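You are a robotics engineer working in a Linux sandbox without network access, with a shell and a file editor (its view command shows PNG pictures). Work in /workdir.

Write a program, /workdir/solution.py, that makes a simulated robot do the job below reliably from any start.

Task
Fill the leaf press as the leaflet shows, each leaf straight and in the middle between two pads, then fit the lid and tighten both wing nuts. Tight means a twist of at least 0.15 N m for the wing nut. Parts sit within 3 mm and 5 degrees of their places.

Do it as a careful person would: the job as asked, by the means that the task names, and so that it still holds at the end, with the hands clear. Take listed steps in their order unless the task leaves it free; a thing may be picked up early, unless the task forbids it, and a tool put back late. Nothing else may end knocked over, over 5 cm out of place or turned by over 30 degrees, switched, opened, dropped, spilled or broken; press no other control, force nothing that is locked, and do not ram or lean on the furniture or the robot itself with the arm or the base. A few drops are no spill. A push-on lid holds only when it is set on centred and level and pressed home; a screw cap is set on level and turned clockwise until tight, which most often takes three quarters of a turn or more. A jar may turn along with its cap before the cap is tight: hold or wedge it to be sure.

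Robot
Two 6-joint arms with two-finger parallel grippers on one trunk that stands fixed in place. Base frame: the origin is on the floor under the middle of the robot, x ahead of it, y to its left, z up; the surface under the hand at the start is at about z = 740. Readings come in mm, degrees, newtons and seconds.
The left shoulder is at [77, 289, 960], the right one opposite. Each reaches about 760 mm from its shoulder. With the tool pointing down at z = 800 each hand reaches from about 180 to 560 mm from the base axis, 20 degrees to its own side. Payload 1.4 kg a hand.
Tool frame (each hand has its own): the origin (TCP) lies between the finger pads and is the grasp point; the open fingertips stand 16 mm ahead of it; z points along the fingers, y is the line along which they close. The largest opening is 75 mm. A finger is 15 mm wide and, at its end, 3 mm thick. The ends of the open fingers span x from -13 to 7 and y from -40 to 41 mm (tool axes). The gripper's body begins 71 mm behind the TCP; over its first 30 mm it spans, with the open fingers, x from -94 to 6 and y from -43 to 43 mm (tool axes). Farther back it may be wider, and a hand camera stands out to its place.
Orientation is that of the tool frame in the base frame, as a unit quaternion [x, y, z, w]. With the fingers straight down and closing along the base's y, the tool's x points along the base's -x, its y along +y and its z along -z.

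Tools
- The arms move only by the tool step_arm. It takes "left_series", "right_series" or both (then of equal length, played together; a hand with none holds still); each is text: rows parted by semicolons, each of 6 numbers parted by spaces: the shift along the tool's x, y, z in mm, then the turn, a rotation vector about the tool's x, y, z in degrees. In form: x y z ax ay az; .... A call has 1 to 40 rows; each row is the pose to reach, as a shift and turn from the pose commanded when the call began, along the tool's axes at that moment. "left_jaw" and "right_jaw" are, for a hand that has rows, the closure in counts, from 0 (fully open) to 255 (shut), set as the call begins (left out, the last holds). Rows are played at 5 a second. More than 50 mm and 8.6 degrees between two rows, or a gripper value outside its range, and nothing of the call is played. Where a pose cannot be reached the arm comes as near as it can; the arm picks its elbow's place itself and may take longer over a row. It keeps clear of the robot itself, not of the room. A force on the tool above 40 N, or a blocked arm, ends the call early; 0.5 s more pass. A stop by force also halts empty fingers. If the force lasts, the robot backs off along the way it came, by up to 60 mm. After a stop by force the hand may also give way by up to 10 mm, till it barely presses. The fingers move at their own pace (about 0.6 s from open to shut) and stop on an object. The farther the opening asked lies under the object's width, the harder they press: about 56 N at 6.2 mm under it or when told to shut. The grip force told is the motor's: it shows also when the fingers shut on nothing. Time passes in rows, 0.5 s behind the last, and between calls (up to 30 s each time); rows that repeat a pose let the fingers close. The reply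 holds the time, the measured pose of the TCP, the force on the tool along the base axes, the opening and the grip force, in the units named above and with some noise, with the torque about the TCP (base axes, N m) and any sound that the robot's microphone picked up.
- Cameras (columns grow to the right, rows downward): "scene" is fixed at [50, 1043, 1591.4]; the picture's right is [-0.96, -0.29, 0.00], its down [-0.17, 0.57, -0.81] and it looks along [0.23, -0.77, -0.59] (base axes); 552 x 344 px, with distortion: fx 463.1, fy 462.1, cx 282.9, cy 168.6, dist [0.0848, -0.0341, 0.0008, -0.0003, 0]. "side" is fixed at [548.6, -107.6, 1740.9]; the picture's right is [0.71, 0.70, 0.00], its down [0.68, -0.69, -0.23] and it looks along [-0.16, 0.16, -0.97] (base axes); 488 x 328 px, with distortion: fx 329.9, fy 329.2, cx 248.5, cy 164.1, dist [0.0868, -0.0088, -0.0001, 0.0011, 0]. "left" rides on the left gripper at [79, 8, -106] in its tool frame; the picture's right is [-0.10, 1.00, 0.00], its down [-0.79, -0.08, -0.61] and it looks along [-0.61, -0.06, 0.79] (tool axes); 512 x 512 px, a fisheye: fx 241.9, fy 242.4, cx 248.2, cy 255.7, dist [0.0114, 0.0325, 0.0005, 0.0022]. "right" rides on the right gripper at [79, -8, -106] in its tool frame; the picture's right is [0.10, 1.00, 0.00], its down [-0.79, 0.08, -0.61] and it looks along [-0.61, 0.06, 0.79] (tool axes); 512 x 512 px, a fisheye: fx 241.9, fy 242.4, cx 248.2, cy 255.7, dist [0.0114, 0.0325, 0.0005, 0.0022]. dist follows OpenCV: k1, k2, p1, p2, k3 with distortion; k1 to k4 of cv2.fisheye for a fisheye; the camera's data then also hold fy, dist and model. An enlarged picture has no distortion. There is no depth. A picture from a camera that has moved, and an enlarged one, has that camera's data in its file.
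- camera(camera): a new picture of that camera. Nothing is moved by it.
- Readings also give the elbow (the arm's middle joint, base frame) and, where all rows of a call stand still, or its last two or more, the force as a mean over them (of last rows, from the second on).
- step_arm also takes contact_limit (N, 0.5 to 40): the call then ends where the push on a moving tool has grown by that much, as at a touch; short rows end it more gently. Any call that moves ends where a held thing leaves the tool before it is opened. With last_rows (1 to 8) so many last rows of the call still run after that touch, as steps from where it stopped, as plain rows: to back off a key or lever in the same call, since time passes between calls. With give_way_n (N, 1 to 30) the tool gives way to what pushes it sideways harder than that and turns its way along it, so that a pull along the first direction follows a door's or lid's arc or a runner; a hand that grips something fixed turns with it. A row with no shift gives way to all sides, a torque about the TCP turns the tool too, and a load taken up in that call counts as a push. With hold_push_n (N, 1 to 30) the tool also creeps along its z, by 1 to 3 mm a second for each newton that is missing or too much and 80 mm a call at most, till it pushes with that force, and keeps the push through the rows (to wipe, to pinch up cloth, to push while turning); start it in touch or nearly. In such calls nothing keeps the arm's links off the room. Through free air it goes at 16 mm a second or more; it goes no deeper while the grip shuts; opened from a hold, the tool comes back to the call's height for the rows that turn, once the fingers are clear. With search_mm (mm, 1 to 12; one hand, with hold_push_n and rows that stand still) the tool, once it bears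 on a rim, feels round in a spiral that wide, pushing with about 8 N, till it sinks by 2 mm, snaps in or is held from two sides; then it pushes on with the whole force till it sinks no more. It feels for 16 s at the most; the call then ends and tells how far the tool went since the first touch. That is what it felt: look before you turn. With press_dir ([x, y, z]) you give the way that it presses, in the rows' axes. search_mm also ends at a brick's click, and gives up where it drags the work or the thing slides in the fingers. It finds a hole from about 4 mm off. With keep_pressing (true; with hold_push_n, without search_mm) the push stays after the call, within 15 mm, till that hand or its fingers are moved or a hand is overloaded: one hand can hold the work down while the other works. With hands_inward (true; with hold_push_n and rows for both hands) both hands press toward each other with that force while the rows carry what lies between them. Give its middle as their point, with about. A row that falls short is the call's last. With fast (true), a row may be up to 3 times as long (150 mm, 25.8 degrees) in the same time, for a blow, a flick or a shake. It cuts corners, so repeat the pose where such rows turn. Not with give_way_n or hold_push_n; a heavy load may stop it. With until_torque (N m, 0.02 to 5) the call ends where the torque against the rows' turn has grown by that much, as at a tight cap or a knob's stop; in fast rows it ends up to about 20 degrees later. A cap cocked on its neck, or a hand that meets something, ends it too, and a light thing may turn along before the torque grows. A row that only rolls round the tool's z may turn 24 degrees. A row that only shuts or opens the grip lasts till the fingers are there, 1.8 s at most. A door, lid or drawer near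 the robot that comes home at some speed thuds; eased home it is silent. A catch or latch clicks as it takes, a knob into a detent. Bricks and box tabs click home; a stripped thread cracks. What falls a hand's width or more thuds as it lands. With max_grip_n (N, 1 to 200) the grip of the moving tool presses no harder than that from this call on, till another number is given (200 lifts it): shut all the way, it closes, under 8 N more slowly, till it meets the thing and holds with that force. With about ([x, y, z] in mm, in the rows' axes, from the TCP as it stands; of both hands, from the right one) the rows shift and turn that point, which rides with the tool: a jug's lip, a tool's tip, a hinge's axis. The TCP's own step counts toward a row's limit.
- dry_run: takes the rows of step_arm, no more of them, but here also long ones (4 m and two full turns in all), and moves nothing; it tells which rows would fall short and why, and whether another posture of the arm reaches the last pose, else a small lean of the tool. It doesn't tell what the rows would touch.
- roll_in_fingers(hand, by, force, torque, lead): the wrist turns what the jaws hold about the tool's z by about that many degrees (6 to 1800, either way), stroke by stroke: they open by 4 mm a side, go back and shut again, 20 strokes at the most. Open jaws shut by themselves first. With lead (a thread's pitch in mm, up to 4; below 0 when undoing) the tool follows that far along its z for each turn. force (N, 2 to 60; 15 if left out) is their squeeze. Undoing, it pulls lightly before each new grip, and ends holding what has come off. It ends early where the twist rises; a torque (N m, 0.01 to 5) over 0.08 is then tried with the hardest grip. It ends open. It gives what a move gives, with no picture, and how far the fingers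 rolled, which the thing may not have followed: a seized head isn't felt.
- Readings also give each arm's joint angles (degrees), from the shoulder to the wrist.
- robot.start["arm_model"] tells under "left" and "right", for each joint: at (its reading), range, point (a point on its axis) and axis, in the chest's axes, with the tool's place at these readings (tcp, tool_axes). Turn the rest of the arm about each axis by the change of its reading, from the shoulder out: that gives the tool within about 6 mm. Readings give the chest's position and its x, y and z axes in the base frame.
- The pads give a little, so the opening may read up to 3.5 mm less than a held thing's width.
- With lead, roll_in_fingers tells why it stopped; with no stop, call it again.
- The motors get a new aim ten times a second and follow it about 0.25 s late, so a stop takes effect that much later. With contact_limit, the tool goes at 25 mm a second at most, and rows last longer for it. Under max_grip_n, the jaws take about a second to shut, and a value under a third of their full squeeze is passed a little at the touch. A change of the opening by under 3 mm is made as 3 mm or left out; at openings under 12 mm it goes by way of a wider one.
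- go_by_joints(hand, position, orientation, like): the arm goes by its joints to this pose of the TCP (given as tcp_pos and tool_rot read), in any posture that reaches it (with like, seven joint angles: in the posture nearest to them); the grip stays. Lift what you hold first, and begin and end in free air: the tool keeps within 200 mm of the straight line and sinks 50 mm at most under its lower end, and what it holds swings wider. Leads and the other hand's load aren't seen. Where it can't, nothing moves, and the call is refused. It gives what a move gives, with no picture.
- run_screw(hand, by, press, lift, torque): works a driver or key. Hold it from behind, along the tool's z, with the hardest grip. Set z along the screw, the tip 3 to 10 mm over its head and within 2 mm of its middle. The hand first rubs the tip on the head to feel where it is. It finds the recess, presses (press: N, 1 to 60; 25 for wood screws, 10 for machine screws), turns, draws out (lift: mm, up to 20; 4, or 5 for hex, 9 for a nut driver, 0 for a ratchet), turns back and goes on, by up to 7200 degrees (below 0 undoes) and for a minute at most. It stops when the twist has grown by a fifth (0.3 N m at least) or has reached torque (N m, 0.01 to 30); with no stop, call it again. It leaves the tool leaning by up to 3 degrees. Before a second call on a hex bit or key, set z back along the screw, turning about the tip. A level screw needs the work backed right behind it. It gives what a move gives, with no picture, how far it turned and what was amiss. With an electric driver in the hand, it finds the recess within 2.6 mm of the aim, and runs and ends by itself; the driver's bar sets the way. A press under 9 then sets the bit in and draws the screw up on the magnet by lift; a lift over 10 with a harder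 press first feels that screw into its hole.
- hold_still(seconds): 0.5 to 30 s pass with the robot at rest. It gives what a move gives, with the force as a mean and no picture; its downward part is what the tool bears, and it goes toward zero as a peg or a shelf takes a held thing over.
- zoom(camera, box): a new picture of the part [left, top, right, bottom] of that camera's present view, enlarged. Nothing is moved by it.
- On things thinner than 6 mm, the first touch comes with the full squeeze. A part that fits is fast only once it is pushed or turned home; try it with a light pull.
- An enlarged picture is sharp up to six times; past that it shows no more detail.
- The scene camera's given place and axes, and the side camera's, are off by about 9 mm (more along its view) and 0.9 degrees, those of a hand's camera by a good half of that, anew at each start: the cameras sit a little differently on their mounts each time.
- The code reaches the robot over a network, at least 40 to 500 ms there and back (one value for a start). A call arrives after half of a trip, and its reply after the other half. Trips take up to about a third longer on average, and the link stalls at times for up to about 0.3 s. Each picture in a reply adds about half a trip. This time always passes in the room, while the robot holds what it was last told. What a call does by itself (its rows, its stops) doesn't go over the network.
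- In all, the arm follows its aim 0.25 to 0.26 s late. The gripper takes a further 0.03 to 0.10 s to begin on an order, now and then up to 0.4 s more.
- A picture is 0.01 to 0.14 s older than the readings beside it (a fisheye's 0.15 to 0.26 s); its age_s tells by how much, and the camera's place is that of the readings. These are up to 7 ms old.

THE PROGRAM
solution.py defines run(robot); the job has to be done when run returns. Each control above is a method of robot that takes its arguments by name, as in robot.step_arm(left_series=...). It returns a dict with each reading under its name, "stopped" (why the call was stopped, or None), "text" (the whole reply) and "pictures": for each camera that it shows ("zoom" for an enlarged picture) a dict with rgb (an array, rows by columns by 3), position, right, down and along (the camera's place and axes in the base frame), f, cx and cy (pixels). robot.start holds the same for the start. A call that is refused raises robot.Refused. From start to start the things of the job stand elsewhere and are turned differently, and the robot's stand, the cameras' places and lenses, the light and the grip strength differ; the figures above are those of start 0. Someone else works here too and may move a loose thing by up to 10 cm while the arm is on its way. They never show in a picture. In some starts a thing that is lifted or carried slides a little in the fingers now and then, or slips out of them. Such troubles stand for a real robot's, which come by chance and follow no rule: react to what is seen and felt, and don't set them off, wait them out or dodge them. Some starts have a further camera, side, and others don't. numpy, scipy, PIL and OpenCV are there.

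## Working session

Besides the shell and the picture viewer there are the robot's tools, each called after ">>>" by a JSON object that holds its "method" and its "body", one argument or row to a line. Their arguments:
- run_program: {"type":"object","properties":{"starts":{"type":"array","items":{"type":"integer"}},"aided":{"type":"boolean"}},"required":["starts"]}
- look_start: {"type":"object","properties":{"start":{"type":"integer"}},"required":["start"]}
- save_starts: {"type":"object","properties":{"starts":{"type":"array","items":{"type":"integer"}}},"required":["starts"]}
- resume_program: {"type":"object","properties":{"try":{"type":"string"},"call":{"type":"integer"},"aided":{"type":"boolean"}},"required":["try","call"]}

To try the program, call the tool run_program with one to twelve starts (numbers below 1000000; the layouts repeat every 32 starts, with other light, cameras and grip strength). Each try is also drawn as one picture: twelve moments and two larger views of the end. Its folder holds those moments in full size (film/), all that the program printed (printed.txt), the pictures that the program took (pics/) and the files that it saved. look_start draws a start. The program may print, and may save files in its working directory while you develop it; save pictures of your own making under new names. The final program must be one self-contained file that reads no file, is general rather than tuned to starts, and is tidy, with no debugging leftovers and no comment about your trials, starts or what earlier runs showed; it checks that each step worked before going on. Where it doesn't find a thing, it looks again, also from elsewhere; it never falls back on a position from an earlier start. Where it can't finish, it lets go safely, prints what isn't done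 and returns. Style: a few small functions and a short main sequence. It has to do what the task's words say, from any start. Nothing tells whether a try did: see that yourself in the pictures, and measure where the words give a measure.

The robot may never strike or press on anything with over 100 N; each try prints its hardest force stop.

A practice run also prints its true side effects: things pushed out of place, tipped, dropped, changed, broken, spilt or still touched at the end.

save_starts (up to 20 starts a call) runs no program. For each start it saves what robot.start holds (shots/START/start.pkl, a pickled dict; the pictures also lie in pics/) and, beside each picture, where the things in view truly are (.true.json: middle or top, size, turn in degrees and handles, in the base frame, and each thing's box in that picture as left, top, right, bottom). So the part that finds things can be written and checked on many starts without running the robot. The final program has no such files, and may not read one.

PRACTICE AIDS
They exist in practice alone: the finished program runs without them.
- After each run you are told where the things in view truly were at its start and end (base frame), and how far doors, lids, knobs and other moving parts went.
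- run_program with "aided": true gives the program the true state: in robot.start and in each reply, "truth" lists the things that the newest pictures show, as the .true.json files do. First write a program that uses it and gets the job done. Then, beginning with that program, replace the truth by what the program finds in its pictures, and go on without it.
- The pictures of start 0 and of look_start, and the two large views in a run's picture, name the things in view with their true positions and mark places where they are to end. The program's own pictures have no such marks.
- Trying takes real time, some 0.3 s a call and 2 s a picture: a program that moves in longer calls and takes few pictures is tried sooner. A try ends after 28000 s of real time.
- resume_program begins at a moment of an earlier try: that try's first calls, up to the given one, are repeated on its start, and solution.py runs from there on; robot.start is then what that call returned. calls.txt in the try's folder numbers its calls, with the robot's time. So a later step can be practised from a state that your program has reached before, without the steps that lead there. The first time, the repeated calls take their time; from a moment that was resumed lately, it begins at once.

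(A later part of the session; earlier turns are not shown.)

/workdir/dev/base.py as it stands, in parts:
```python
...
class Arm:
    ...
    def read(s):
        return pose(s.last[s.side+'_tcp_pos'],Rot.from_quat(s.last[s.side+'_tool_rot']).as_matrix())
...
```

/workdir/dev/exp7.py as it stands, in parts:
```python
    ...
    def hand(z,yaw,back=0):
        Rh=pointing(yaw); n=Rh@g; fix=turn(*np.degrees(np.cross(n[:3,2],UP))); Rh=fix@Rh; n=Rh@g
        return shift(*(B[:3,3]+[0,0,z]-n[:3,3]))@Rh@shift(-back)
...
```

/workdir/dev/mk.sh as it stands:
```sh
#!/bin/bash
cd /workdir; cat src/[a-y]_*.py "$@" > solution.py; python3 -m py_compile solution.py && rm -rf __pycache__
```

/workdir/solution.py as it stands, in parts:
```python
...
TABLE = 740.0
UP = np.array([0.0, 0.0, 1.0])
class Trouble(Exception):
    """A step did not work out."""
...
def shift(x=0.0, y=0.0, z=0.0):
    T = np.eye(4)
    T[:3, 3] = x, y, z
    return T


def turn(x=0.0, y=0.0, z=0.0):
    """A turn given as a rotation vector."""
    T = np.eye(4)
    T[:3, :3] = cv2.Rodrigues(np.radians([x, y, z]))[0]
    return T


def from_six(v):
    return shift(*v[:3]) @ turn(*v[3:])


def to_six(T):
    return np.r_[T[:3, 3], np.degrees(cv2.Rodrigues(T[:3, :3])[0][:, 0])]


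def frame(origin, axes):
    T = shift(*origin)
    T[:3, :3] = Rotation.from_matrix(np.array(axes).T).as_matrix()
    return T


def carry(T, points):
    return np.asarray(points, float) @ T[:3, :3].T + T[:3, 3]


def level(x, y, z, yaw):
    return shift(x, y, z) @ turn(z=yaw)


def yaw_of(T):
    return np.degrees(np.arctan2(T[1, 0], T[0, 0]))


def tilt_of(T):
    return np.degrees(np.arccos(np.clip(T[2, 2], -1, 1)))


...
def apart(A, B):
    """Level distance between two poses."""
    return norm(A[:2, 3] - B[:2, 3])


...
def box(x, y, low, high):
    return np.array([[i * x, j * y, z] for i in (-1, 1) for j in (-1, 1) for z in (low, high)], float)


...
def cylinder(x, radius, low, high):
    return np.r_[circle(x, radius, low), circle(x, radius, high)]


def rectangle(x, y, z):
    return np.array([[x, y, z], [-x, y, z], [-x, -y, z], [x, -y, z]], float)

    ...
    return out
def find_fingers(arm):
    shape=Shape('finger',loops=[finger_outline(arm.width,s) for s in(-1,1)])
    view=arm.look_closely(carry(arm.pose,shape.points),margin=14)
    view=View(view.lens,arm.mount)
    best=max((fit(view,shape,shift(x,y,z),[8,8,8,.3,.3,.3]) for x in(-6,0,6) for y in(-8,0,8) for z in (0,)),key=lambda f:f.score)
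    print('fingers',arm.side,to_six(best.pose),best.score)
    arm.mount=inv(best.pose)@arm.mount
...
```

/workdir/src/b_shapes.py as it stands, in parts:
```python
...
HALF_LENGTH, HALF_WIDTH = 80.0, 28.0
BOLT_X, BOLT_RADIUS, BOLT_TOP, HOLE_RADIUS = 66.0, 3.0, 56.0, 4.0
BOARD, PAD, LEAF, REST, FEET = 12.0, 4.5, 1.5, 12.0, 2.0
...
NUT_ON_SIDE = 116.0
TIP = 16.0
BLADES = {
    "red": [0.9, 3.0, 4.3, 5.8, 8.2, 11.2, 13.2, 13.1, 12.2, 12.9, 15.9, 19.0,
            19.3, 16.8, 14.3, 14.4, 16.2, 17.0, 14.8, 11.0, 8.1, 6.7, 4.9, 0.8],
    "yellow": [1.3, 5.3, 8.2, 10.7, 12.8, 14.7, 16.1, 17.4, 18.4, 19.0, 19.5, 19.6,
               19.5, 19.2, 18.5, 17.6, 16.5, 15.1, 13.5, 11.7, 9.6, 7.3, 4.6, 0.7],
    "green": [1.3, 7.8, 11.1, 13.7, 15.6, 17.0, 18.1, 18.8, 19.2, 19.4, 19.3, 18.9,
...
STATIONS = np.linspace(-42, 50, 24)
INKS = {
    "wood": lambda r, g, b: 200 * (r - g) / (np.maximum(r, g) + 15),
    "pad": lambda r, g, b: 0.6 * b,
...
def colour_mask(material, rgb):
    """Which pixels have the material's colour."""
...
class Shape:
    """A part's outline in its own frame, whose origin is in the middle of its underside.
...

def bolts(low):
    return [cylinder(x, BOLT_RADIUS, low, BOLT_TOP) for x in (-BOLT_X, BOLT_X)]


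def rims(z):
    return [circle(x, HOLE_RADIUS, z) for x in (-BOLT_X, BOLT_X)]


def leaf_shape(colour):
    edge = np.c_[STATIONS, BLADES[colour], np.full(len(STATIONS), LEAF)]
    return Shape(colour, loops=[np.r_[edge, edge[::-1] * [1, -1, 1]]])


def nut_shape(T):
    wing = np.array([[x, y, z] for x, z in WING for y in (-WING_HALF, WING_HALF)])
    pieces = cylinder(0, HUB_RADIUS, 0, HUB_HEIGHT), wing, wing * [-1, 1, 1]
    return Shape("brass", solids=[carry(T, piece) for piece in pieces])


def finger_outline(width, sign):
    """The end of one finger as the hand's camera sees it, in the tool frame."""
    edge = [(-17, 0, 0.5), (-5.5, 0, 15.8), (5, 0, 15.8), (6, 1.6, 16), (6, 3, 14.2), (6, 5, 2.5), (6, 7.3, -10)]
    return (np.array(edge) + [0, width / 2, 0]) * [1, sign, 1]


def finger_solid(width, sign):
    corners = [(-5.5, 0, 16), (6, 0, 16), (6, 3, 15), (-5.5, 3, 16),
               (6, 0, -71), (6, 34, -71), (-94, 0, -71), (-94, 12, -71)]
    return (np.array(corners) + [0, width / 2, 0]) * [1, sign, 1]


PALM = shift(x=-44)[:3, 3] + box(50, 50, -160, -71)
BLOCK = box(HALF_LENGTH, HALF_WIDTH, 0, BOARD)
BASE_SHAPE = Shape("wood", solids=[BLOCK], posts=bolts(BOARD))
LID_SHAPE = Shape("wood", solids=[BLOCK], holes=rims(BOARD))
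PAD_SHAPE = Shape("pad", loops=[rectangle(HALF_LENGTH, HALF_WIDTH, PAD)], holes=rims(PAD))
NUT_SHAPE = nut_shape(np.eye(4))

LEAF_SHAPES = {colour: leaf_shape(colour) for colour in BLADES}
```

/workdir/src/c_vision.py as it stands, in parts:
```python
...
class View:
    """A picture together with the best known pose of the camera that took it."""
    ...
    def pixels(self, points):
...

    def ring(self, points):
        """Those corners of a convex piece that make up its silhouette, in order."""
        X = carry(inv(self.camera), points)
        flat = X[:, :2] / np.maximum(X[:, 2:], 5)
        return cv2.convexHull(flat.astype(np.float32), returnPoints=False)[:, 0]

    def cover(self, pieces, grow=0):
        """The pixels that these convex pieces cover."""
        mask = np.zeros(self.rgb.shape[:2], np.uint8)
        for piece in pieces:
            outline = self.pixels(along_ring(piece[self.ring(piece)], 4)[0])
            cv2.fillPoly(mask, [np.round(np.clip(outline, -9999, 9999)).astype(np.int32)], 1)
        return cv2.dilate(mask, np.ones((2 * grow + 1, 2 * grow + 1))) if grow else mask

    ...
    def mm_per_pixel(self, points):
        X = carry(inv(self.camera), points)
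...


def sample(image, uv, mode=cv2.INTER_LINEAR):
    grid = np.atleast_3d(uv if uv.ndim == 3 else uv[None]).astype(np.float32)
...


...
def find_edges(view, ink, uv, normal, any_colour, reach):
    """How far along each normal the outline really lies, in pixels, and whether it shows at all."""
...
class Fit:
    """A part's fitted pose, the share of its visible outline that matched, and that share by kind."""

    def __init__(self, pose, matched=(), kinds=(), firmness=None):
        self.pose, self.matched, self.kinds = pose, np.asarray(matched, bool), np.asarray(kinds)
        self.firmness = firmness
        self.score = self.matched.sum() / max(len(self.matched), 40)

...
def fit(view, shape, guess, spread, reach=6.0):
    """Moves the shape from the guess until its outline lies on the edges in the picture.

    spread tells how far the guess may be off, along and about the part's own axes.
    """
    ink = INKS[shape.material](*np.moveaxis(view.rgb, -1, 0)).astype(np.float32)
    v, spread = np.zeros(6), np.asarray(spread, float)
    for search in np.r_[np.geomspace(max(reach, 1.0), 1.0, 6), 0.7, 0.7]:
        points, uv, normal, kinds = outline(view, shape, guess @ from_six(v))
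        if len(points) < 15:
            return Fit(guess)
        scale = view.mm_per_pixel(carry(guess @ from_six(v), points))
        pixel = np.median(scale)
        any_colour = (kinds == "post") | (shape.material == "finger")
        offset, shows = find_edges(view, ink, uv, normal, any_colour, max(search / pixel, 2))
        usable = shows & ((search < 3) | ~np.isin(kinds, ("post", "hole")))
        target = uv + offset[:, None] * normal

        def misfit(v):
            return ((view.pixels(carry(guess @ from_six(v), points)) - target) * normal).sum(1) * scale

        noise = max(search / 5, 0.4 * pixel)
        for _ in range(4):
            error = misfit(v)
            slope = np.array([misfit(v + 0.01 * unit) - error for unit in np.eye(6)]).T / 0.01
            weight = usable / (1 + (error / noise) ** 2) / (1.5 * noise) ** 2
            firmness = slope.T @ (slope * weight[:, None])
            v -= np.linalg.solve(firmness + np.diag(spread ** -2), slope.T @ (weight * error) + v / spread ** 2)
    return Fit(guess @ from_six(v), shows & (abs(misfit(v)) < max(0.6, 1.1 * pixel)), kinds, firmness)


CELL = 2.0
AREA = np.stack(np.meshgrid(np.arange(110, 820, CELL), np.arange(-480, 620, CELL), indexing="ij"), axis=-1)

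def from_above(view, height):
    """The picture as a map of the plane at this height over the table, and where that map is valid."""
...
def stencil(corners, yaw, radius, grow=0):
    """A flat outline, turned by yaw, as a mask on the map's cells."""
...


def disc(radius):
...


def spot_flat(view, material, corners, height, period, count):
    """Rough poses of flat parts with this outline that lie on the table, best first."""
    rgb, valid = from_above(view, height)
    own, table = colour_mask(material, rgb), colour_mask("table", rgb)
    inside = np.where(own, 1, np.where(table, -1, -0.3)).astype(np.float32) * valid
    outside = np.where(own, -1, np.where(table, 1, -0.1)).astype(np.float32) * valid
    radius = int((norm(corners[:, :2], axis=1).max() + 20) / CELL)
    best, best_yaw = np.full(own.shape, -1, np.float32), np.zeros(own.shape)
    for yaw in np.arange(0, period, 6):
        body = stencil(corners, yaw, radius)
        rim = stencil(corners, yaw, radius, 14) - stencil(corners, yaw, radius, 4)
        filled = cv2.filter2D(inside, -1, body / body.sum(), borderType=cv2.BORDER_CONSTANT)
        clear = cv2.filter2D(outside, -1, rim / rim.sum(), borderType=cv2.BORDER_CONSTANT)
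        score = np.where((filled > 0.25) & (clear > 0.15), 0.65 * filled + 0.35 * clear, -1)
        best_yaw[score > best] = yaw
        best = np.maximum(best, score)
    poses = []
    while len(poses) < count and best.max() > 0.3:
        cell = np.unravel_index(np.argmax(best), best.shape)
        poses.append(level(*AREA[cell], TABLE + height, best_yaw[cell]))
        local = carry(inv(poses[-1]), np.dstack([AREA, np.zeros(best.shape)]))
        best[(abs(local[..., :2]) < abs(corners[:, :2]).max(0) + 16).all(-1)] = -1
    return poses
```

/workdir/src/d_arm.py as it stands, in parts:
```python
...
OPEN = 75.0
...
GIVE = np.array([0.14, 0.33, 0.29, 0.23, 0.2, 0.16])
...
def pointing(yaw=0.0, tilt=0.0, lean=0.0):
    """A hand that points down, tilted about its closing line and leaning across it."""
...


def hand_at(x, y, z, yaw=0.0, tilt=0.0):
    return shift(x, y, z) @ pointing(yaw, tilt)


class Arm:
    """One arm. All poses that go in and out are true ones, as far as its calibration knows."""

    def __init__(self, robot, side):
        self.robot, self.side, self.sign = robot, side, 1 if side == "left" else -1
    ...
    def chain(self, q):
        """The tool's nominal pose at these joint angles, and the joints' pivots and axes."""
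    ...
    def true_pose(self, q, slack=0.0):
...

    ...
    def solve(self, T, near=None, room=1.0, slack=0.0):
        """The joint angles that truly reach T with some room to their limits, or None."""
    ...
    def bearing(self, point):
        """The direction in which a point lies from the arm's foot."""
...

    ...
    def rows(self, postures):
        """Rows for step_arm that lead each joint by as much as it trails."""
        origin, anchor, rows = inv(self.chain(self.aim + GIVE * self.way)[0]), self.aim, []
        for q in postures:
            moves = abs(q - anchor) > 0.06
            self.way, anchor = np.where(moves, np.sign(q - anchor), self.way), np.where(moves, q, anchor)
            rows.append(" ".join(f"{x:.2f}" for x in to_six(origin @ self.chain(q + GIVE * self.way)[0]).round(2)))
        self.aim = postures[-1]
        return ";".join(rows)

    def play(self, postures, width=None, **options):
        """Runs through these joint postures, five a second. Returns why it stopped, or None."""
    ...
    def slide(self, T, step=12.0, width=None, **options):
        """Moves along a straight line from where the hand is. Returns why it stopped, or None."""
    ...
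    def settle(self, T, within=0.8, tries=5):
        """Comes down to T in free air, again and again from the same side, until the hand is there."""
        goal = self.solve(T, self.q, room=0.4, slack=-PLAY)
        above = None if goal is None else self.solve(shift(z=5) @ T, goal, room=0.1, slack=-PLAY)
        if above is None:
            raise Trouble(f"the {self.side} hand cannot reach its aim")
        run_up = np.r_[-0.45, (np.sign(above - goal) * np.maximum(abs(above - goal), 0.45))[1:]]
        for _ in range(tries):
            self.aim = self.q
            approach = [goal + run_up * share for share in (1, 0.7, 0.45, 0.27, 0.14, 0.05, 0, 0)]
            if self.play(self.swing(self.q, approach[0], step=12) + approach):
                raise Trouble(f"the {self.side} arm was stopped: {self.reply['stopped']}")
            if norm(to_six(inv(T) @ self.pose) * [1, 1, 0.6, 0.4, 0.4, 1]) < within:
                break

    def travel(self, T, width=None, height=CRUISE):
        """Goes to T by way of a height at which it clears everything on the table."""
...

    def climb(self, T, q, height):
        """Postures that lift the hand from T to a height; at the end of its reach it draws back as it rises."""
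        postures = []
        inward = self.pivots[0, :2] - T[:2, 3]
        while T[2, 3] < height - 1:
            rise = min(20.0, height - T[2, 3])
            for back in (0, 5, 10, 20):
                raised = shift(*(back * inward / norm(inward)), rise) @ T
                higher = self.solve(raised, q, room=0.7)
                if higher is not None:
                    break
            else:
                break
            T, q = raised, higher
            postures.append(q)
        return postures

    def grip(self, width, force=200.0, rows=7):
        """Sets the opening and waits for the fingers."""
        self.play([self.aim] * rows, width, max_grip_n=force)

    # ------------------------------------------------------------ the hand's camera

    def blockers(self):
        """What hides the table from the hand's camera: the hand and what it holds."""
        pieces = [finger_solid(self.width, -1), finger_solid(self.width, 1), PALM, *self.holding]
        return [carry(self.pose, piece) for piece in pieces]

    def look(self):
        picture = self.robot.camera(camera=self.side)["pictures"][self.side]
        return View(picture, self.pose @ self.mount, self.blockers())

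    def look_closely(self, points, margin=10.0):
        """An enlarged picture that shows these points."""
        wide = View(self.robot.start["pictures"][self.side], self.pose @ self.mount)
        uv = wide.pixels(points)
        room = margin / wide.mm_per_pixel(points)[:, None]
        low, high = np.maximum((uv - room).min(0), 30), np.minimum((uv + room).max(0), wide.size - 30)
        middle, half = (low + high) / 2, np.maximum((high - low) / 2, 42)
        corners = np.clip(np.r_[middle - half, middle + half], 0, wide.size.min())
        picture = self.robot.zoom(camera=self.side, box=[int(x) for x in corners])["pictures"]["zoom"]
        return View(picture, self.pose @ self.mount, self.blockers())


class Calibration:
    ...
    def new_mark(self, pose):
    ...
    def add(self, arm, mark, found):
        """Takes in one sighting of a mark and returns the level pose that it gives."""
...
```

View /workdir/view/t.png

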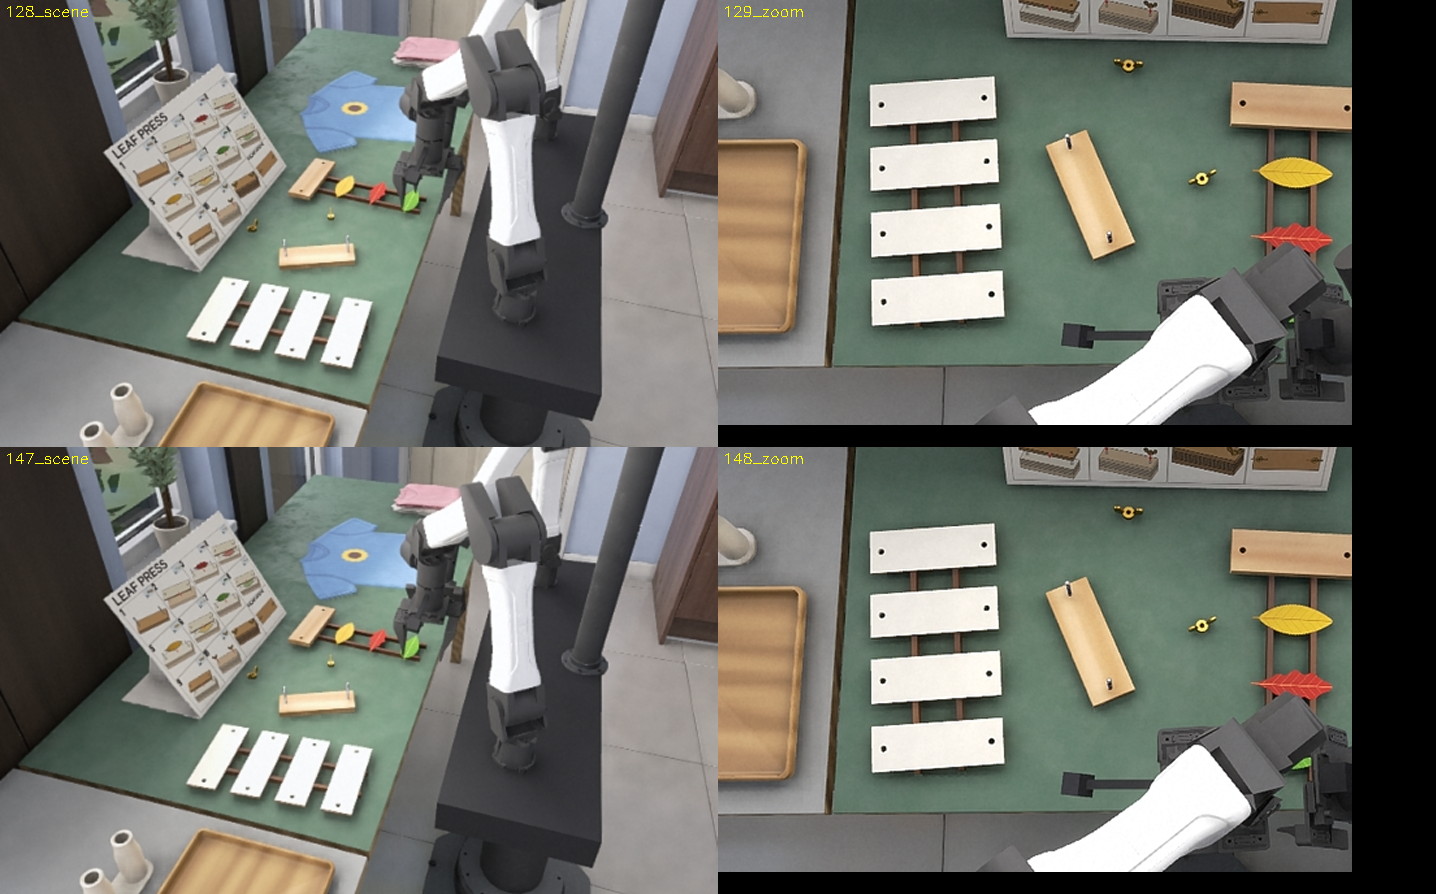

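```bash
cd /workdir
python3 - <<'E'
s=open('src/b_shapes.py').read()
s=s.replace('"wood": lambda r, g, b: 200 * (r - g) / (np.maximum(r, g) + 15),','"wood": lambda r, g, b: r - 0.8 * g,')
a=s.index('def bolts(low)'); b=s.index('def rims')
s=s[:a]+'''def press_shape(height):
    """The press with a stack of this height on its feet."""
    bolts = [cylinder(x, BOLT_RADIUS, height, BOLT_TOP) for x in (-BOLT_X, BOLT_X)]
    return Shape("wood", solids=[box(HALF_LENGTH, HALF_WIDTH, 0, height)], posts=bolts)


'''+s[b:]
a=s.index('def leaf_shape'); b=s.index('def nut_shape')
s=s[:a]+'''def leaf_shape(colour):
    edge = np.c_[np.r_[-50, STATIONS], np.r_[0.7, BLADES[colour]], np.full(len(STATIONS) + 1, LEAF)]
    return Shape(colour, loops=[np.r_[edge, edge[::-1] * [1, -1, 1]]])


'''+s[b:]
s=s.replace('def nut_shape(T):','def nut_shape(T=np.eye(4)):')
a=s.index('def finger_solid')
s=s[:a]+'''def finger_solid(width, sign):
    corners = [(-5.5, 0, 16), (6, 0, 16), (6, 3, 15), (-5.5, 3, 16),
               (6, 0, -71), (6, 34, -71), (-94, 0, -71), (-94, 12, -71)]
    return (np.array(corners) + [0, width / 2, 0]) * [1, sign, 1]


def fingertips(width):
    return box(5.75, width / 2 + 1.5, TIP, TIP)


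def lowest(T, points):
    return carry(T, points)[:, 2].min()


PALM = box(50, 50, -160, -71) + [-44, 0, 0]
HULL = np.array([(x, y, z) for y in (-45, -15, 15, 45) for x, z in
                 [(-60, -28), (-91, -46), (-94, -100), (-94, -150), (-94, -210), (-45, -71), (6, -71), (6, -150)]]
                + [(x, y, z) for y in (-18, 18) for x, z in [(45, -95), (89, -96), (104, -116)]], float)
"""Points on the gripper's body, wrist and camera, in the tool frame."""


class Kind:
    """One sort of flat part: how it looks, how it is held, and on which side to look for it first."""

    def __init__(self, name, shape, thickness, width, squeeze, depth, side):
        self.name, self.shape, self.thickness, self.side = name, shape, thickness, side
        self.width, self.squeeze, self.depth = width, squeeze, depth
        self.is_leaf = shape.material in BLADES
        self.corners = shape.loops[0] if self.is_leaf else rectangle(HALF_LENGTH, HALF_WIDTH, 0)


BASE = Kind("press base", press_shape(BOARD), BOARD, 56, squeeze=30, depth=-1, side=0)
LID = Kind("lid", Shape("wood", solids=[box(HALF_LENGTH, HALF_WIDTH, 0, BOARD)], holes=rims(BOARD)),
           BOARD, 56, squeeze=30, depth=-1, side=-1)
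BLOTTER = Kind("pad", Shape("pad", loops=[rectangle(HALF_LENGTH, HALF_WIDTH, PAD)], holes=rims(PAD)),
               PAD, 56, squeeze=15, depth=3.5, side=1)
RED, YELLOW, GREEN = (Kind(colour + " leaf", leaf_shape(colour), LEAF, 40, squeeze=6, depth=3, side=-1)
                      for colour in BLADES)
LAYERS = [BLOTTER, RED, BLOTTER, YELLOW, BLOTTER, GREEN, BLOTTER, LID]
NUT = nut_shape()
'''
open('src/b_shapes.py','w').write(s)

s=open('src/c_vision.py').read()
s=s.replace('''    v, spread = np.zeros(6), np.asarray(spread, float)
''','''    unshaded = np.minimum(ink, 35) if shape.material == "wood" else ink
    v, spread = np.zeros(6), np.asarray(spread, float)
''')
s=s.replace('find_edges(view, ink, uv, normal, any_colour, max(search / pixel, 2))','find_edges(view, unshaded if search > 1.5 else ink, uv, normal, any_colour, max(search / pixel, 2))')
s=s.replace('''CELL = 2.0
''','''def best_fit(view, shape, guesses, spread, reach=6.0, enough=0.93):
    """The best of the fits from several guesses; a good one ends the search."""
    best = Fit(guesses[0])
    for guess in guesses:
        best = max(best, fit(view, shape, guess, spread, reach), key=lambda found: found.score)
        if best.score >= enough:
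            break
    return best


def nearby(T, distance, angle, roll=0.0):
    """T and some poses round it."""
    places = [(0, 0), (1, 0), (-1, 0), (0, 1), (0, -1), (1, 1), (-1, -1), (1, -1), (-1, 1)]
    poses = [T] + [T @ level(x * distance, y * distance, 0, yaw) for x, y in places for yaw in (-angle, angle)]
    return poses + ([T @ shift(z=z) @ turn(x=x) for z in (0, -8) for x in (-roll, roll)] if roll else [])


# ---------------------------------------------------------------- the table from above

CELL = 2.0
''')
s+='''

def spot_nuts(view):
    """Rough places of nuts that lie on the table."""
    rgb, valid = from_above(view, 7)
    table = colour_mask("table", rgb) | ~valid
    brass = cv2.morphologyEx((colour_mask("brass", rgb) & valid).astype(np.uint8), cv2.MORPH_CLOSE, disc(2))
    count, labels, stats, _ = cv2.connectedComponentsWithStats(brass)
    places = []
    for label in range(1, count):
        if 60 < stats[label, cv2.CC_STAT_AREA] * CELL ** 2 < 900:
            middle = AREA[labels == label].mean(0)
            distance = norm(AREA - middle, axis=-1)
            if distance[labels == label].max() < 30 and table[(distance > 24) & (distance < 36)].mean() > 0.35:
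                places.append(np.r_[middle, TABLE])
    return places


def fit_nut(view, place):
    """The nut that stands or lies near this place, which is on the surface that bears it."""
    uv = view.pixels(place + 8 * UP)
    brass = colour_mask("brass", view.rgb) & ~colour_mask("wood", view.rgb) & (view.blind == 0)
    rows, columns = np.nonzero(cv2.morphologyEx(brass.astype(np.uint8), cv2.MORPH_OPEN, disc(2)))
    for radius in (42, 26, 26):
        near = np.hypot(columns - uv[0], rows - uv[1]) * view.mm_per_pixel(place) < radius
        if near.sum() < 30:
            return Fit(shift(*place))
        uv = np.array([columns[near].mean(), rows[near].mean()])
    best = Fit(shift(*place))
    for tilt, period in ((0, 180), (NUT_ON_SIDE, 360)):
        middle = carry(turn(x=tilt), [0, 0, 9])
        resting = shift(-middle[0], -middle[1], -lowest(turn(x=tilt), NUT.points)) @ turn(x=tilt)
        x, y, _ = view.ground(uv, place[2] + middle[2] + resting[2, 3])
        guesses = [level(x, y, place[2], yaw) for yaw in range(0, period, 20)]
        found = best_fit(view, nut_shape(resting), guesses, [6, 6, 3, 1, 1, 20], reach=4, enough=0.97)
        found.pose = found.pose @ resting
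        best = max(best, found, key=lambda found: found.score)
    return best


def cells_of(points):
    index = np.round((np.asarray(points)[..., :2] - AREA[0, 0]) / CELL).astype(int)
    return tuple(np.moveaxis(np.clip(index, 0, np.array(AREA.shape[:2]) - 1), -1, 0))


def covered(T, half_length, half_width):
    """The map's cells under a level rectangle."""
    return (abs((AREA - T[:2, 3]) @ T[:2, :2]) < [half_length, half_width]).all(-1)


class Chart:
    """A map that tells where the table is bare, apart from the press."""

    def __init__(self):
        self.bare = np.zeros(AREA.shape[:2], bool)
        self.steepness = np.zeros(AREA.shape[:2])

    def update(self, view, press):
        rgb, valid = from_above(view, 10)
        points = np.dstack([AREA, np.full(valid.shape, TABLE + 10)])
        sight = view.camera[:3, 3] - points
        steepness = sight[..., 2] / norm(sight, axis=-1)
        behind_press = sample(view.cover([carry(press, box(HALF_LENGTH + 5, HALF_WIDTH + 5, 0, BOLT_TOP))], grow=2),
                              view.pixels(points), cv2.INTER_NEAREST) > 0
        steepness[behind_press] = 0.1
        fresh = valid & (steepness > np.minimum(self.steepness, 0.9))
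        self.bare[fresh] = (colour_mask("table", rgb) | behind_press)[fresh]
        self.steepness[fresh] = steepness[fresh]

    def taken(self):
        return cv2.morphologyEx((~self.bare).astype(np.uint8), cv2.MORPH_OPEN, np.ones((2, 2)))

    def room(self):
        """How far it is from each cell to the nearest thing or to the table's edge."""
        return cv2.distanceTransform(1 - self.taken(), cv2.DIST_L2, 5) * CELL

    def heights(self, press):
        """How high the hand's body has to stay over each cell. What is large and at the back may rise steeply."""
        large = cv2.morphologyEx(self.taken(), cv2.MORPH_OPEN, disc(20))
        run = np.cumprod(large[::-1], axis=0)[::-1]
        depth = np.cumsum(run, axis=0) * CELL * (run.sum(0) * CELL < 300)
        heights = np.where(covered(press, HALF_LENGTH, HALF_WIDTH), 60, 20 * self.taken() + 1.6 * depth)
        return TABLE + 3 + cv2.dilate(heights.astype(np.float32), disc(8))
'''
s=s.replace('''    def ring(self, points):''','''    def ground(self, uv, z):
        """The point at this height that a pixel of an enlarged picture shows."""
        ray = self.camera[:3, :3] @ np.r_[(uv - [self.lens["cx"], self.lens["cy"]]) / self.lens["f"], 1]
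        return self.camera[:3, 3] + ray * (z - self.camera[2, 3]) / ray[2]

    def ring(self, points):''')
a=s.index('def spot_flat'); b=s.index('def spot_nuts')
s=s[:a]+'''def spot_flat(view, kind, height):
    """Rough poses of the flat parts of a kind that lie about this high over the table, best first."""
    rgb, valid = from_above(view, height + kind.thickness)
    own, table = colour_mask(kind.shape.material, rgb), colour_mask("table", rgb)
    inside = np.where(own, 1, np.where(table, -1, -0.3)).astype(np.float32) * valid
    outside = np.where(own, -1, np.where(table, 1, -0.1)).astype(np.float32) * valid
    radius = int((norm(kind.corners[:, :2], axis=1).max() + 20) / CELL)
    best, best_yaw = np.full(own.shape, -1, np.float32), np.zeros(own.shape)
    for yaw in np.arange(0, 180, 6):
        body = stencil(kind.corners, yaw, radius)
        rim = stencil(kind.corners, yaw, radius, 16) - stencil(kind.corners, yaw, radius, 6)
        filled = cv2.filter2D(inside, -1, body / body.sum(), borderType=cv2.BORDER_CONSTANT)
        clear = cv2.filter2D(outside, -1, rim / rim.sum(), borderType=cv2.BORDER_CONSTANT)
        score = np.where((filled > 0.3) & (clear > (-0.2 if kind.is_leaf else 0.15)), 0.65 * filled + 0.35 * clear, -1)
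        best_yaw[score > best] = yaw
        best = np.maximum(best, score)
    poses = []
    while len(poses) < 5 and best.max() > 0.35:
        cell = np.unravel_index(np.argmax(best), best.shape)
        poses.append(level(*AREA[cell], TABLE + height, best_yaw[cell]))
        best[covered(poses[-1], *abs(kind.corners[:, :2]).max(0) + 22)] = -1
    return poses


'''+s[b:]
open('src/c_vision.py','w').write(s)

s=open('src/d_arm.py').read()
s=s.replace('''        origin, anchor, rows = inv(self.chain(self.aim + GIVE * self.way)[0]), self.aim, []
''','''        origin, anchor, row, rows = inv(self.chain(self.aim + GIVE * self.way)[0]), self.aim, np.zeros(6), []
''')
s=s.replace('''            rows.append(" ".join(f"{x:.2f}" for x in to_six(origin @ self.chain(q + GIVE * self.way)[0]).round(2)))
''','''            before, row = row, to_six(origin @ self.chain(q + GIVE * self.way)[0])
            if norm(row[3:] - before[3:]) > 180:
                row[3:] *= 1 - 360 / norm(row[3:])
            rows.append(" ".join(f"{x:.2f}" for x in row))
''')
s=s.replace('''        for _ in range(tries):
            self.aim = self.q
            approach = [goal + run_up * share for share in (1, 0.7, 0.45, 0.27, 0.14, 0.05, 0, 0)]
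''','''        approach = [goal + run_up * share for share in (1, 0.7, 0.45, 0.27, 0.14, 0.05, 0, 0)]
        for attempt in range(tries):
            self.aim = self.q if attempt == 0 else (self.aim + self.q) / 2
''')
s=s.replace('''def hand_at(x, y, z, yaw=0.0, tilt=0.0):
    return shift(x, y, z) @ pointing(yaw, tilt)
''','''def hand_at(x, y, z, yaw=0.0, tilt=0.0):
    return shift(x, y, z) @ pointing(yaw, tilt)


def tips_at(x, y, z, yaw=0.0, tilt=0.0):
    """A hand whose fingertips are over x, y and reach down to z."""
    return hand_at(x, y, z + 5.75 * abs(np.sin(np.radians(tilt))), yaw, tilt) @ shift(z=-TIP)
''')
s=s.replace('''    def grip(self, width, force=200.0, rows=7):
        """Sets the opening and waits for the fingers."""
        self.play([self.aim] * rows, width, max_grip_n=force)
''','''    def rise(self, height):
        """Lifts the hand by so much, as straight as its reach allows."""
        self.aim = self.q
        postures = self.climb(self.pose, self.q, self.pose[2, 3] + height, step=8.0)
        if postures and self.play(postures):
            raise Trouble(f"the {self.side} arm was stopped as it rose: {self.reply['stopped']}")

    def over(self, T, height):
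        """The pose that the hand has when it has risen from T by so much."""
        q = self.solve(T)
        if q is None:
            raise Trouble(f"the {self.side} hand cannot reach its aim")
        return self.true_pose(([q] + self.climb(T, q, T[2, 3] + height, room=1.05))[-1])

    def reaches(self, *poses):
        q = None
        for T in poses:
            q = self.solve(T, q, room=1.25)
            if q is None:
                return False
        return True

    def grip(self, force):
        """Shuts the fingers and waits until they hold."""
        self.play([self.aim] * (8 if force > 8 else 14), 0, max_grip_n=force)

    def release(self, width=OPEN):
        self.holding = []
        self.play([self.aim] * 3, width)
''')
s=s.replace('def climb(self, T, q, height):','def climb(self, T, q, height, step=20.0, room=0.7):').replace('rise = min(20.0, height - T[2, 3])','rise = min(step, height - T[2, 3])').replace('''            for back in (0, 5, 10, 20):
                raised = shift(*(back * inward / norm(inward)), rise) @ T
                higher = self.solve(raised, q, room=0.7)''','''            for back in (0, 0.25, 0.5, 1):
                raised = shift(*(back * rise * inward / norm(inward)), rise) @ T
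                higher = self.solve(raised, q, room)''')
s=s.replace('''    def blockers(self):
        """What hides the table from the hand's camera: the hand and what it holds."""
        pieces = [finger_solid(self.width, -1), finger_solid(self.width, 1), PALM, *self.holding]
        return [carry(self.pose, piece) for piece in pieces]

    def look(self):
        picture = self.robot.camera(camera=self.side)["pictures"][self.side]
        return View(picture, self.pose @ self.mount, self.blockers())

    def look_closely(self, points, margin=10.0):
''','''    def blockers(self):
        """What hides the table from a camera: the hand and what it holds."""
        pieces = [finger_solid(self.width, -1), finger_solid(self.width, 1), PALM, *self.holding]
        return [carry(self.pose, piece) for piece in pieces]

    def face(self, point, distance, yaw=0.0, tilt=0.0):
        """Points the open hand at a place from a distance, tilted more than asked where its reach needs that."""
        for share in (1, 0.5, 0):
            for more in range(0, 50 - int(tilt), 8):
                T = hand_at(*point, self.bearing(point) + yaw * share, tilt + more) @ shift(z=-distance)
                if self.reaches(T):
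                    return self.travel(T, OPEN)
        raise Trouble(f"the {self.side} hand cannot get near enough to look")

    def look(self):
        picture = self.robot.camera(camera=self.side)["pictures"][self.side]
        return View(picture, self.pose @ self.mount, self.blockers())

    def look_closely(self, points, margin=10.0, blockers=()):
''')
s=s.replace('''        return View(picture, self.pose @ self.mount, self.blockers())


class Calibration''','''        return View(picture, self.pose @ self.mount, [*self.blockers(), *blockers])

    def find_fingers(self):
        """Where the fingers show up, against where they should."""
        shape = Shape("finger", loops=[finger_outline(self.width, sign) for sign in (-1, 1)])
        view = View(self.look_closely(carry(self.pose, shape.points), margin=14).lens, self.mount)
        guesses = [shift(x, y) for x in (0, -6, 6) for y in (0, -8, 8)]
        return best_fit(view, shape, guesses, [8, 8, 8, 0.3, 0.3, 0.3], enough=1)

    def measure_load(self, shape, guess, spread=(8, 3, 5, 4, 10, 4)):
        """The pose of the held part in the hand."""
        self.holding = []
        T = self.pose @ guess
        view = self.look_closely(carry(T, shape.points), margin=14)
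        guesses = [T @ shift(x) @ turn(y=pitch) for pitch in (0, -8, 8) for x in (0, -7, 7)]
        found = best_fit(view, shape, guesses, spread, reach=5)
        if found.score < 0.7:
            raise Trouble(f"the {self.side} hand does not hold the part as it should")
        held = inv(self.pose) @ found.pose
        self.holding = [carry(held, shape.points)]
        return held


class Calibration''')
open('src/d_arm.py','w').write(s)
E
cat > src/e_cell.py <<'E'


# ---------------------------------------------------------------- the workplace

LOOKOUTS = [(390, 350), (570, 340), (390, 120), (570, 120), (390, -110), (570, -120), (400, -300)]
"""Places to look at; together their pictures cover what the hands can reach."""
CALIBRATION_VIEWS = [(0, 10), (-80, 0), (40, 25), (80, 0), (-40, 20), (0, 35)]
ROUGHLY = (20, 20, 12, 10, 8, 10)


class Cell:
    """Both arms and what is known of the table and the press."""

    def __init__(self, robot):
        self.arms = self.left, self.right = Arm(robot, "left"), Arm(robot, "right")
        self.calibration, self.chart = Calibration(self.arms), Chart()
        self.press, self.stack = None, BOARD
        self.parked, self.steadying = set(), None

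    def other(self, arm):
        return self.right if arm is self.left else self.left

    def park(self, arm):
        if arm not in self.parked:
            self.let_go(arm)
            arm.travel(hand_at(290, arm.sign * 400, 930, arm.sign * 15), OPEN)
            self.parked.add(arm)

    def use(self, arm):
        """Gives the table to one arm."""
        self.park(self.other(arm))
        self.let_go(arm)
        self.parked.discard(arm)
        return arm

    def let_go(self, arm):
        if arm is self.steadying:
            self.steadying = None
            arm.release()
            arm.slide(shift(z=12) @ arm.pose @ shift(z=-45))

    def nearest_arm(self, point):
        return min(self.arms, key=lambda arm: arm.distance(point))

    def lookouts(self, side):
        """Wide pictures from one place after another, beginning on the given side."""
        for x, y in sorted(LOOKOUTS, key=lambda place: round(abs(place[1] - 110 - 230 * side) / 100)):
            arm = self.use(self.nearest_arm(np.array([x, y])))
            arm.face(np.array([x, y, TABLE]), 200)
            view = arm.look()
            if self.press is not None:
                self.chart.update(view, self.press)
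            yield arm, view

    def survey(self):
        self.chart = Chart()
        for _ in self.lookouts(side=1):
            pass

    def clears(self, hand, heights):
        """Whether the hand's body stays off everything on the table."""
        points = carry(hand, HULL)
        return (points[:, 2] > heights[cells_of(points)]).all()

    # ------------------------------------------------------------ finding parts

    def sight(self, arm, kind, guess, margin=16):
        """Looks closely at a flat part. Returns its pose, or None if it is not there."""
        view = arm.look_closely(carry(guess, kind.shape.points), margin)
        if kind.is_leaf:
            ways = guess, guess @ shift(8) @ turn(z=180)
            fits = [best_fit(view, kind.shape, nearby(T, 5, 4), ROUGHLY) for T in ways]
            found = max(fits, key=lambda found: found.score - found.roughness)
        else:
            found = best_fit(view, kind.shape, nearby(guess, 8, 4, roll=15), ROUGHLY, reach=8)
        if found.score < 0.75 or not (kind.is_leaf or found.share("hole") > 0.3 and not has_bolts(view, found.pose)):
            return None
        return found.pose if tilt_of(found.pose) > 4.5 else flattened(found.pose)

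    def locate(self, kind):
        """Searches the table for a loose part of this kind; of several it takes the nearest."""
        for height in (REST - 4, 40):
            for arm, view in self.lookouts(kind.side):
                for guess in sorted(spot_flat(view, kind, height), key=lambda T: T[0, 3]):
                    if height > REST or apart(guess, self.press) > 30:
                        pose = self.sight(arm, kind, guess)
                        if pose is not None and not self.is_stacked(pose):
                            return pose
        raise Trouble(f"no loose {kind.name} is to be seen")

    def is_stacked(self, pose):
        return apart(pose, self.press) < 8 and pose[2, 3] < self.press[2, 3] + self.stack

    # ------------------------------------------------------------ the press

    def sight_press(self, arm, mark=None, margin=14):
        """Measures the press where it is thought to be. Returns the picture, or None if it is not there."""
        shape, guess = press_shape(self.stack), self.press
        blockers = self.steadying.blockers() if self.steadying not in (None, arm) else []
        view = arm.look_closely(carry(guess, shape.points), margin, blockers)
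        found = best_fit(view, shape, nearby(guess, 9, 4), (15, 15, 8, 3, 3, 8), reach=8, enough=0.88)
        if found.score < 0.7 or found.share("post") < 0.35 and self.stack < 3 * BOARD:
            return None
        if mark is None:
            mark = self.calibration.new_mark(level(*found.pose[:2, 3], TABLE + FEET, yaw_of(found.pose)))
        self.press = self.calibration.add(arm, mark, found)
        view.camera = arm.pose @ arm.mount
        return view

    def find_press(self):
        """Searches the table for the press."""
        top = Kind("stack", BLOTTER.shape, self.stack, 56, 0, 0, 0) if BOARD < self.stack < 3 * BOARD else BASE
        known = self.press
        for arm, view in self.lookouts(BASE.side):
            for guess in spot_flat(view, top, FEET + self.stack - top.thickness):
                self.press = level(*guess[:2, 3], TABLE + FEET, yaw_of(guess))
                seen = self.sight_press(arm, margin=22)
                if seen is not None and has_bolts(seen, self.press, self.stack):
                    return
                self.press = known
        raise Trouble("the press is not to be seen")

    def check_press(self, arm):
        """Measures the press afresh from above; searches for it if it has been moved."""
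        for _ in range(3):
            self.use(arm).face(self.press[:3, 3] + self.stack * UP, 95)
            view = self.sight_press(arm)
            if view is not None:
                return view
            self.find_press()
        raise Trouble("the press cannot be measured")

    # ------------------------------------------------------------ calibration

    def align_camera(self, arm):
        """Finds out how the hand's camera really sits, from where it sees the fingers."""
        fits = []
        for x, y in ((400, 110), (440, 0), (380, 220), (470, 110)):
            self.use(arm).travel(hand_at(x, arm.sign * y, 900, -arm.sign * 15, 5), OPEN)
            fits.append(arm.find_fingers())
            if len(fits) > 1 and max(found.score for found in fits) > 0.93:
                break
        arm.mount = inv(max(fits, key=lambda found: found.score).pose) @ arm.mount

    def calibrate(self, views):
        """Learns both arms' errors from seeing the press in several postures."""
        mark = self.calibration.new_mark(level(*self.press[:2, 3], TABLE + FEET, yaw_of(self.press)))
        for arm in sorted(self.arms, key=lambda arm: arm in self.parked):
            for yaw, tilt in CALIBRATION_VIEWS[:views]:
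                self.use(arm).face(self.press[:3, 3], 115, yaw, tilt)
                if self.sight_press(arm, mark, margin=28) is None:
                    self.find_press()
                    mark = len(self.calibration.marks) - 1


def has_bolts(view, pose, stack=BOARD):
    """Whether bolts stand up from a board that lies at this pose."""
    bolts = Shape("wood", posts=press_shape(stack).posts)
    return fit(view, bolts, pose, (1, 1, 1, 1, 1, 0.5), reach=1).share("post") > 0.55


def flattened(T):
    return level(*T[:3, 3], yaw_of(T))
E
python3 - <<'E'
s=open('/workdir/src/c_vision.py').read()
s=s.replace('''    def __init__(self, pose, matched=(), kinds=(), firmness=None):
        self.pose, self.matched, self.kinds = pose, np.asarray(matched, bool), np.asarray(kinds)
        self.firmness = firmness
''','''    def __init__(self, pose, matched=(), kinds=(), firmness=None, roughness=1.0):
        self.pose, self.matched, self.kinds = pose, np.asarray(matched, bool), np.asarray(kinds)
        self.firmness, self.roughness = firmness, roughness
''')
s=s.replace('''    return Fit(guess @ from_six(v), shows & (abs(misfit(v)) < max(0.6, 1.1 * pixel)), kinds, firmness)''','''    error = np.where(shows, abs(misfit(v)), 9)
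    return Fit(guess @ from_six(v), error < max(0.6, 1.1 * pixel), kinds, firmness, np.minimum(error, 1).mean())''')
open('/workdir/src/c_vision.py','w').write(s)
E
cat > dev/exp11.py <<'E'
def run(robot):
    cell=Cell(robot)
    for arm in cell.arms: cell.align_camera(arm)
    cell.find_press(); cell.calibrate(4); cell.chart=Chart(); views=[]
    for arm,view in cell.lookouts(1): views.append((view.lens,view.camera,view.blind))
    print('press',to_six(cell.press))
    for kind in (BLOTTER,RED,YELLOW,GREEN,LID):
        try: T=cell.locate(kind); print(kind.name,T[:3,3],yaw_of(T),tilt_of(T))
        except Trouble as e: print(e)
    for arm,view in cell.lookouts(0):
        ps=spot_nuts(view)
        for p in ps:
            f=fit_nut(arm.look_closely(p+box(20,20,0,20),25),p); print('nut',p,f.score,f.pose[:3,3],yaw_of(f.pose),tilt_of(f.pose))
        if arm is cell.left and view.camera[1,3]>280: break
    pickle.dump(dict(views=views,press=cell.press,chart=(cell.chart.bare,cell.chart.steepness),errors=[a.errors for a in cell.arms]),open('log.pkl','wb'))
E
cat > dev/trace.py <<'E'

import pickle,time,sys
np.set_printoptions(suppress=True,linewidth=190,precision=2)
NOW=[0.0,0]
def P(T): return 'None' if T is None else '(%.1f %.1f %.1f y%.1f t%.1f)'%(*T[:3,3],yaw_of(T),tilt_of(T))
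def log(*a): print('[%.0f p%d]'%tuple(NOW),*a)
def after(owner,name,report):
    f=owner[name] if isinstance(owner,dict) else getattr(owner,name)
    def g(*a,**k):
        try: r=f(*a,**k)
        except Trouble as e:
            if not getattr(e,'told',0): log('TROUBLE in',name,':',e); e.told=1
            raise
        s=report(r,*a,**k)
        if s: log(name,s)
        return r
    owner.__setitem__(name,g) if isinstance(owner,dict) else setattr(owner,name,g)
LAST=[None]
def _bf(r,*a,**k): LAST[0]=r
after(globals(),'best_fit',_bf)
def _note(r,arm,reply,*a):
    NOW[0]=reply['t']
    if reply.get('stopped'): return arm.side+' STOP '+reply['stopped'][:150]
    x=[l for l in reply.get('text','').split('\n') if l.startswith(('sound','heard','microphone','note'))]
    if x: return str(x)
after(Arm,'note',_note)
def _pic(r,*a,**k): NOW[1]+=1
after(Arm,'look',_pic); after(Arm,'look_closely',_pic)
def sc(): f=LAST[0]; return 's%.2f r%.2f post%.2f hole%.2f'%(f.score,f.roughness,f.share('post'),f.share('hole'))
after(Cell,'sight',lambda r,c,arm,kind,g,*a,**k:f'{arm.side} {kind.name} {P(g)} -> {P(r)} {sc()}')
after(Cell,'sight_press',lambda r,c,arm,*a,**k:f'{arm.side} {"MISSED" if r is None else P(c.press)} raw{P(LAST[0].pose)} {sc()}')
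after(Arm,'find_fingers',lambda r,arm:f'{arm.side} {to_six(r.pose)} {r.score:.2f}')
after(Arm,'measure_load',lambda r,arm,shape,g,*a,**k:f'{to_six(inv(g)@r)} w{arm.width} {sc()}')
E
dev/mk.sh dev/trace.py dev/exp11.py && python3 -c "import runpy; runpy.run_path('solution.py')"
```

```text
(no output)
```

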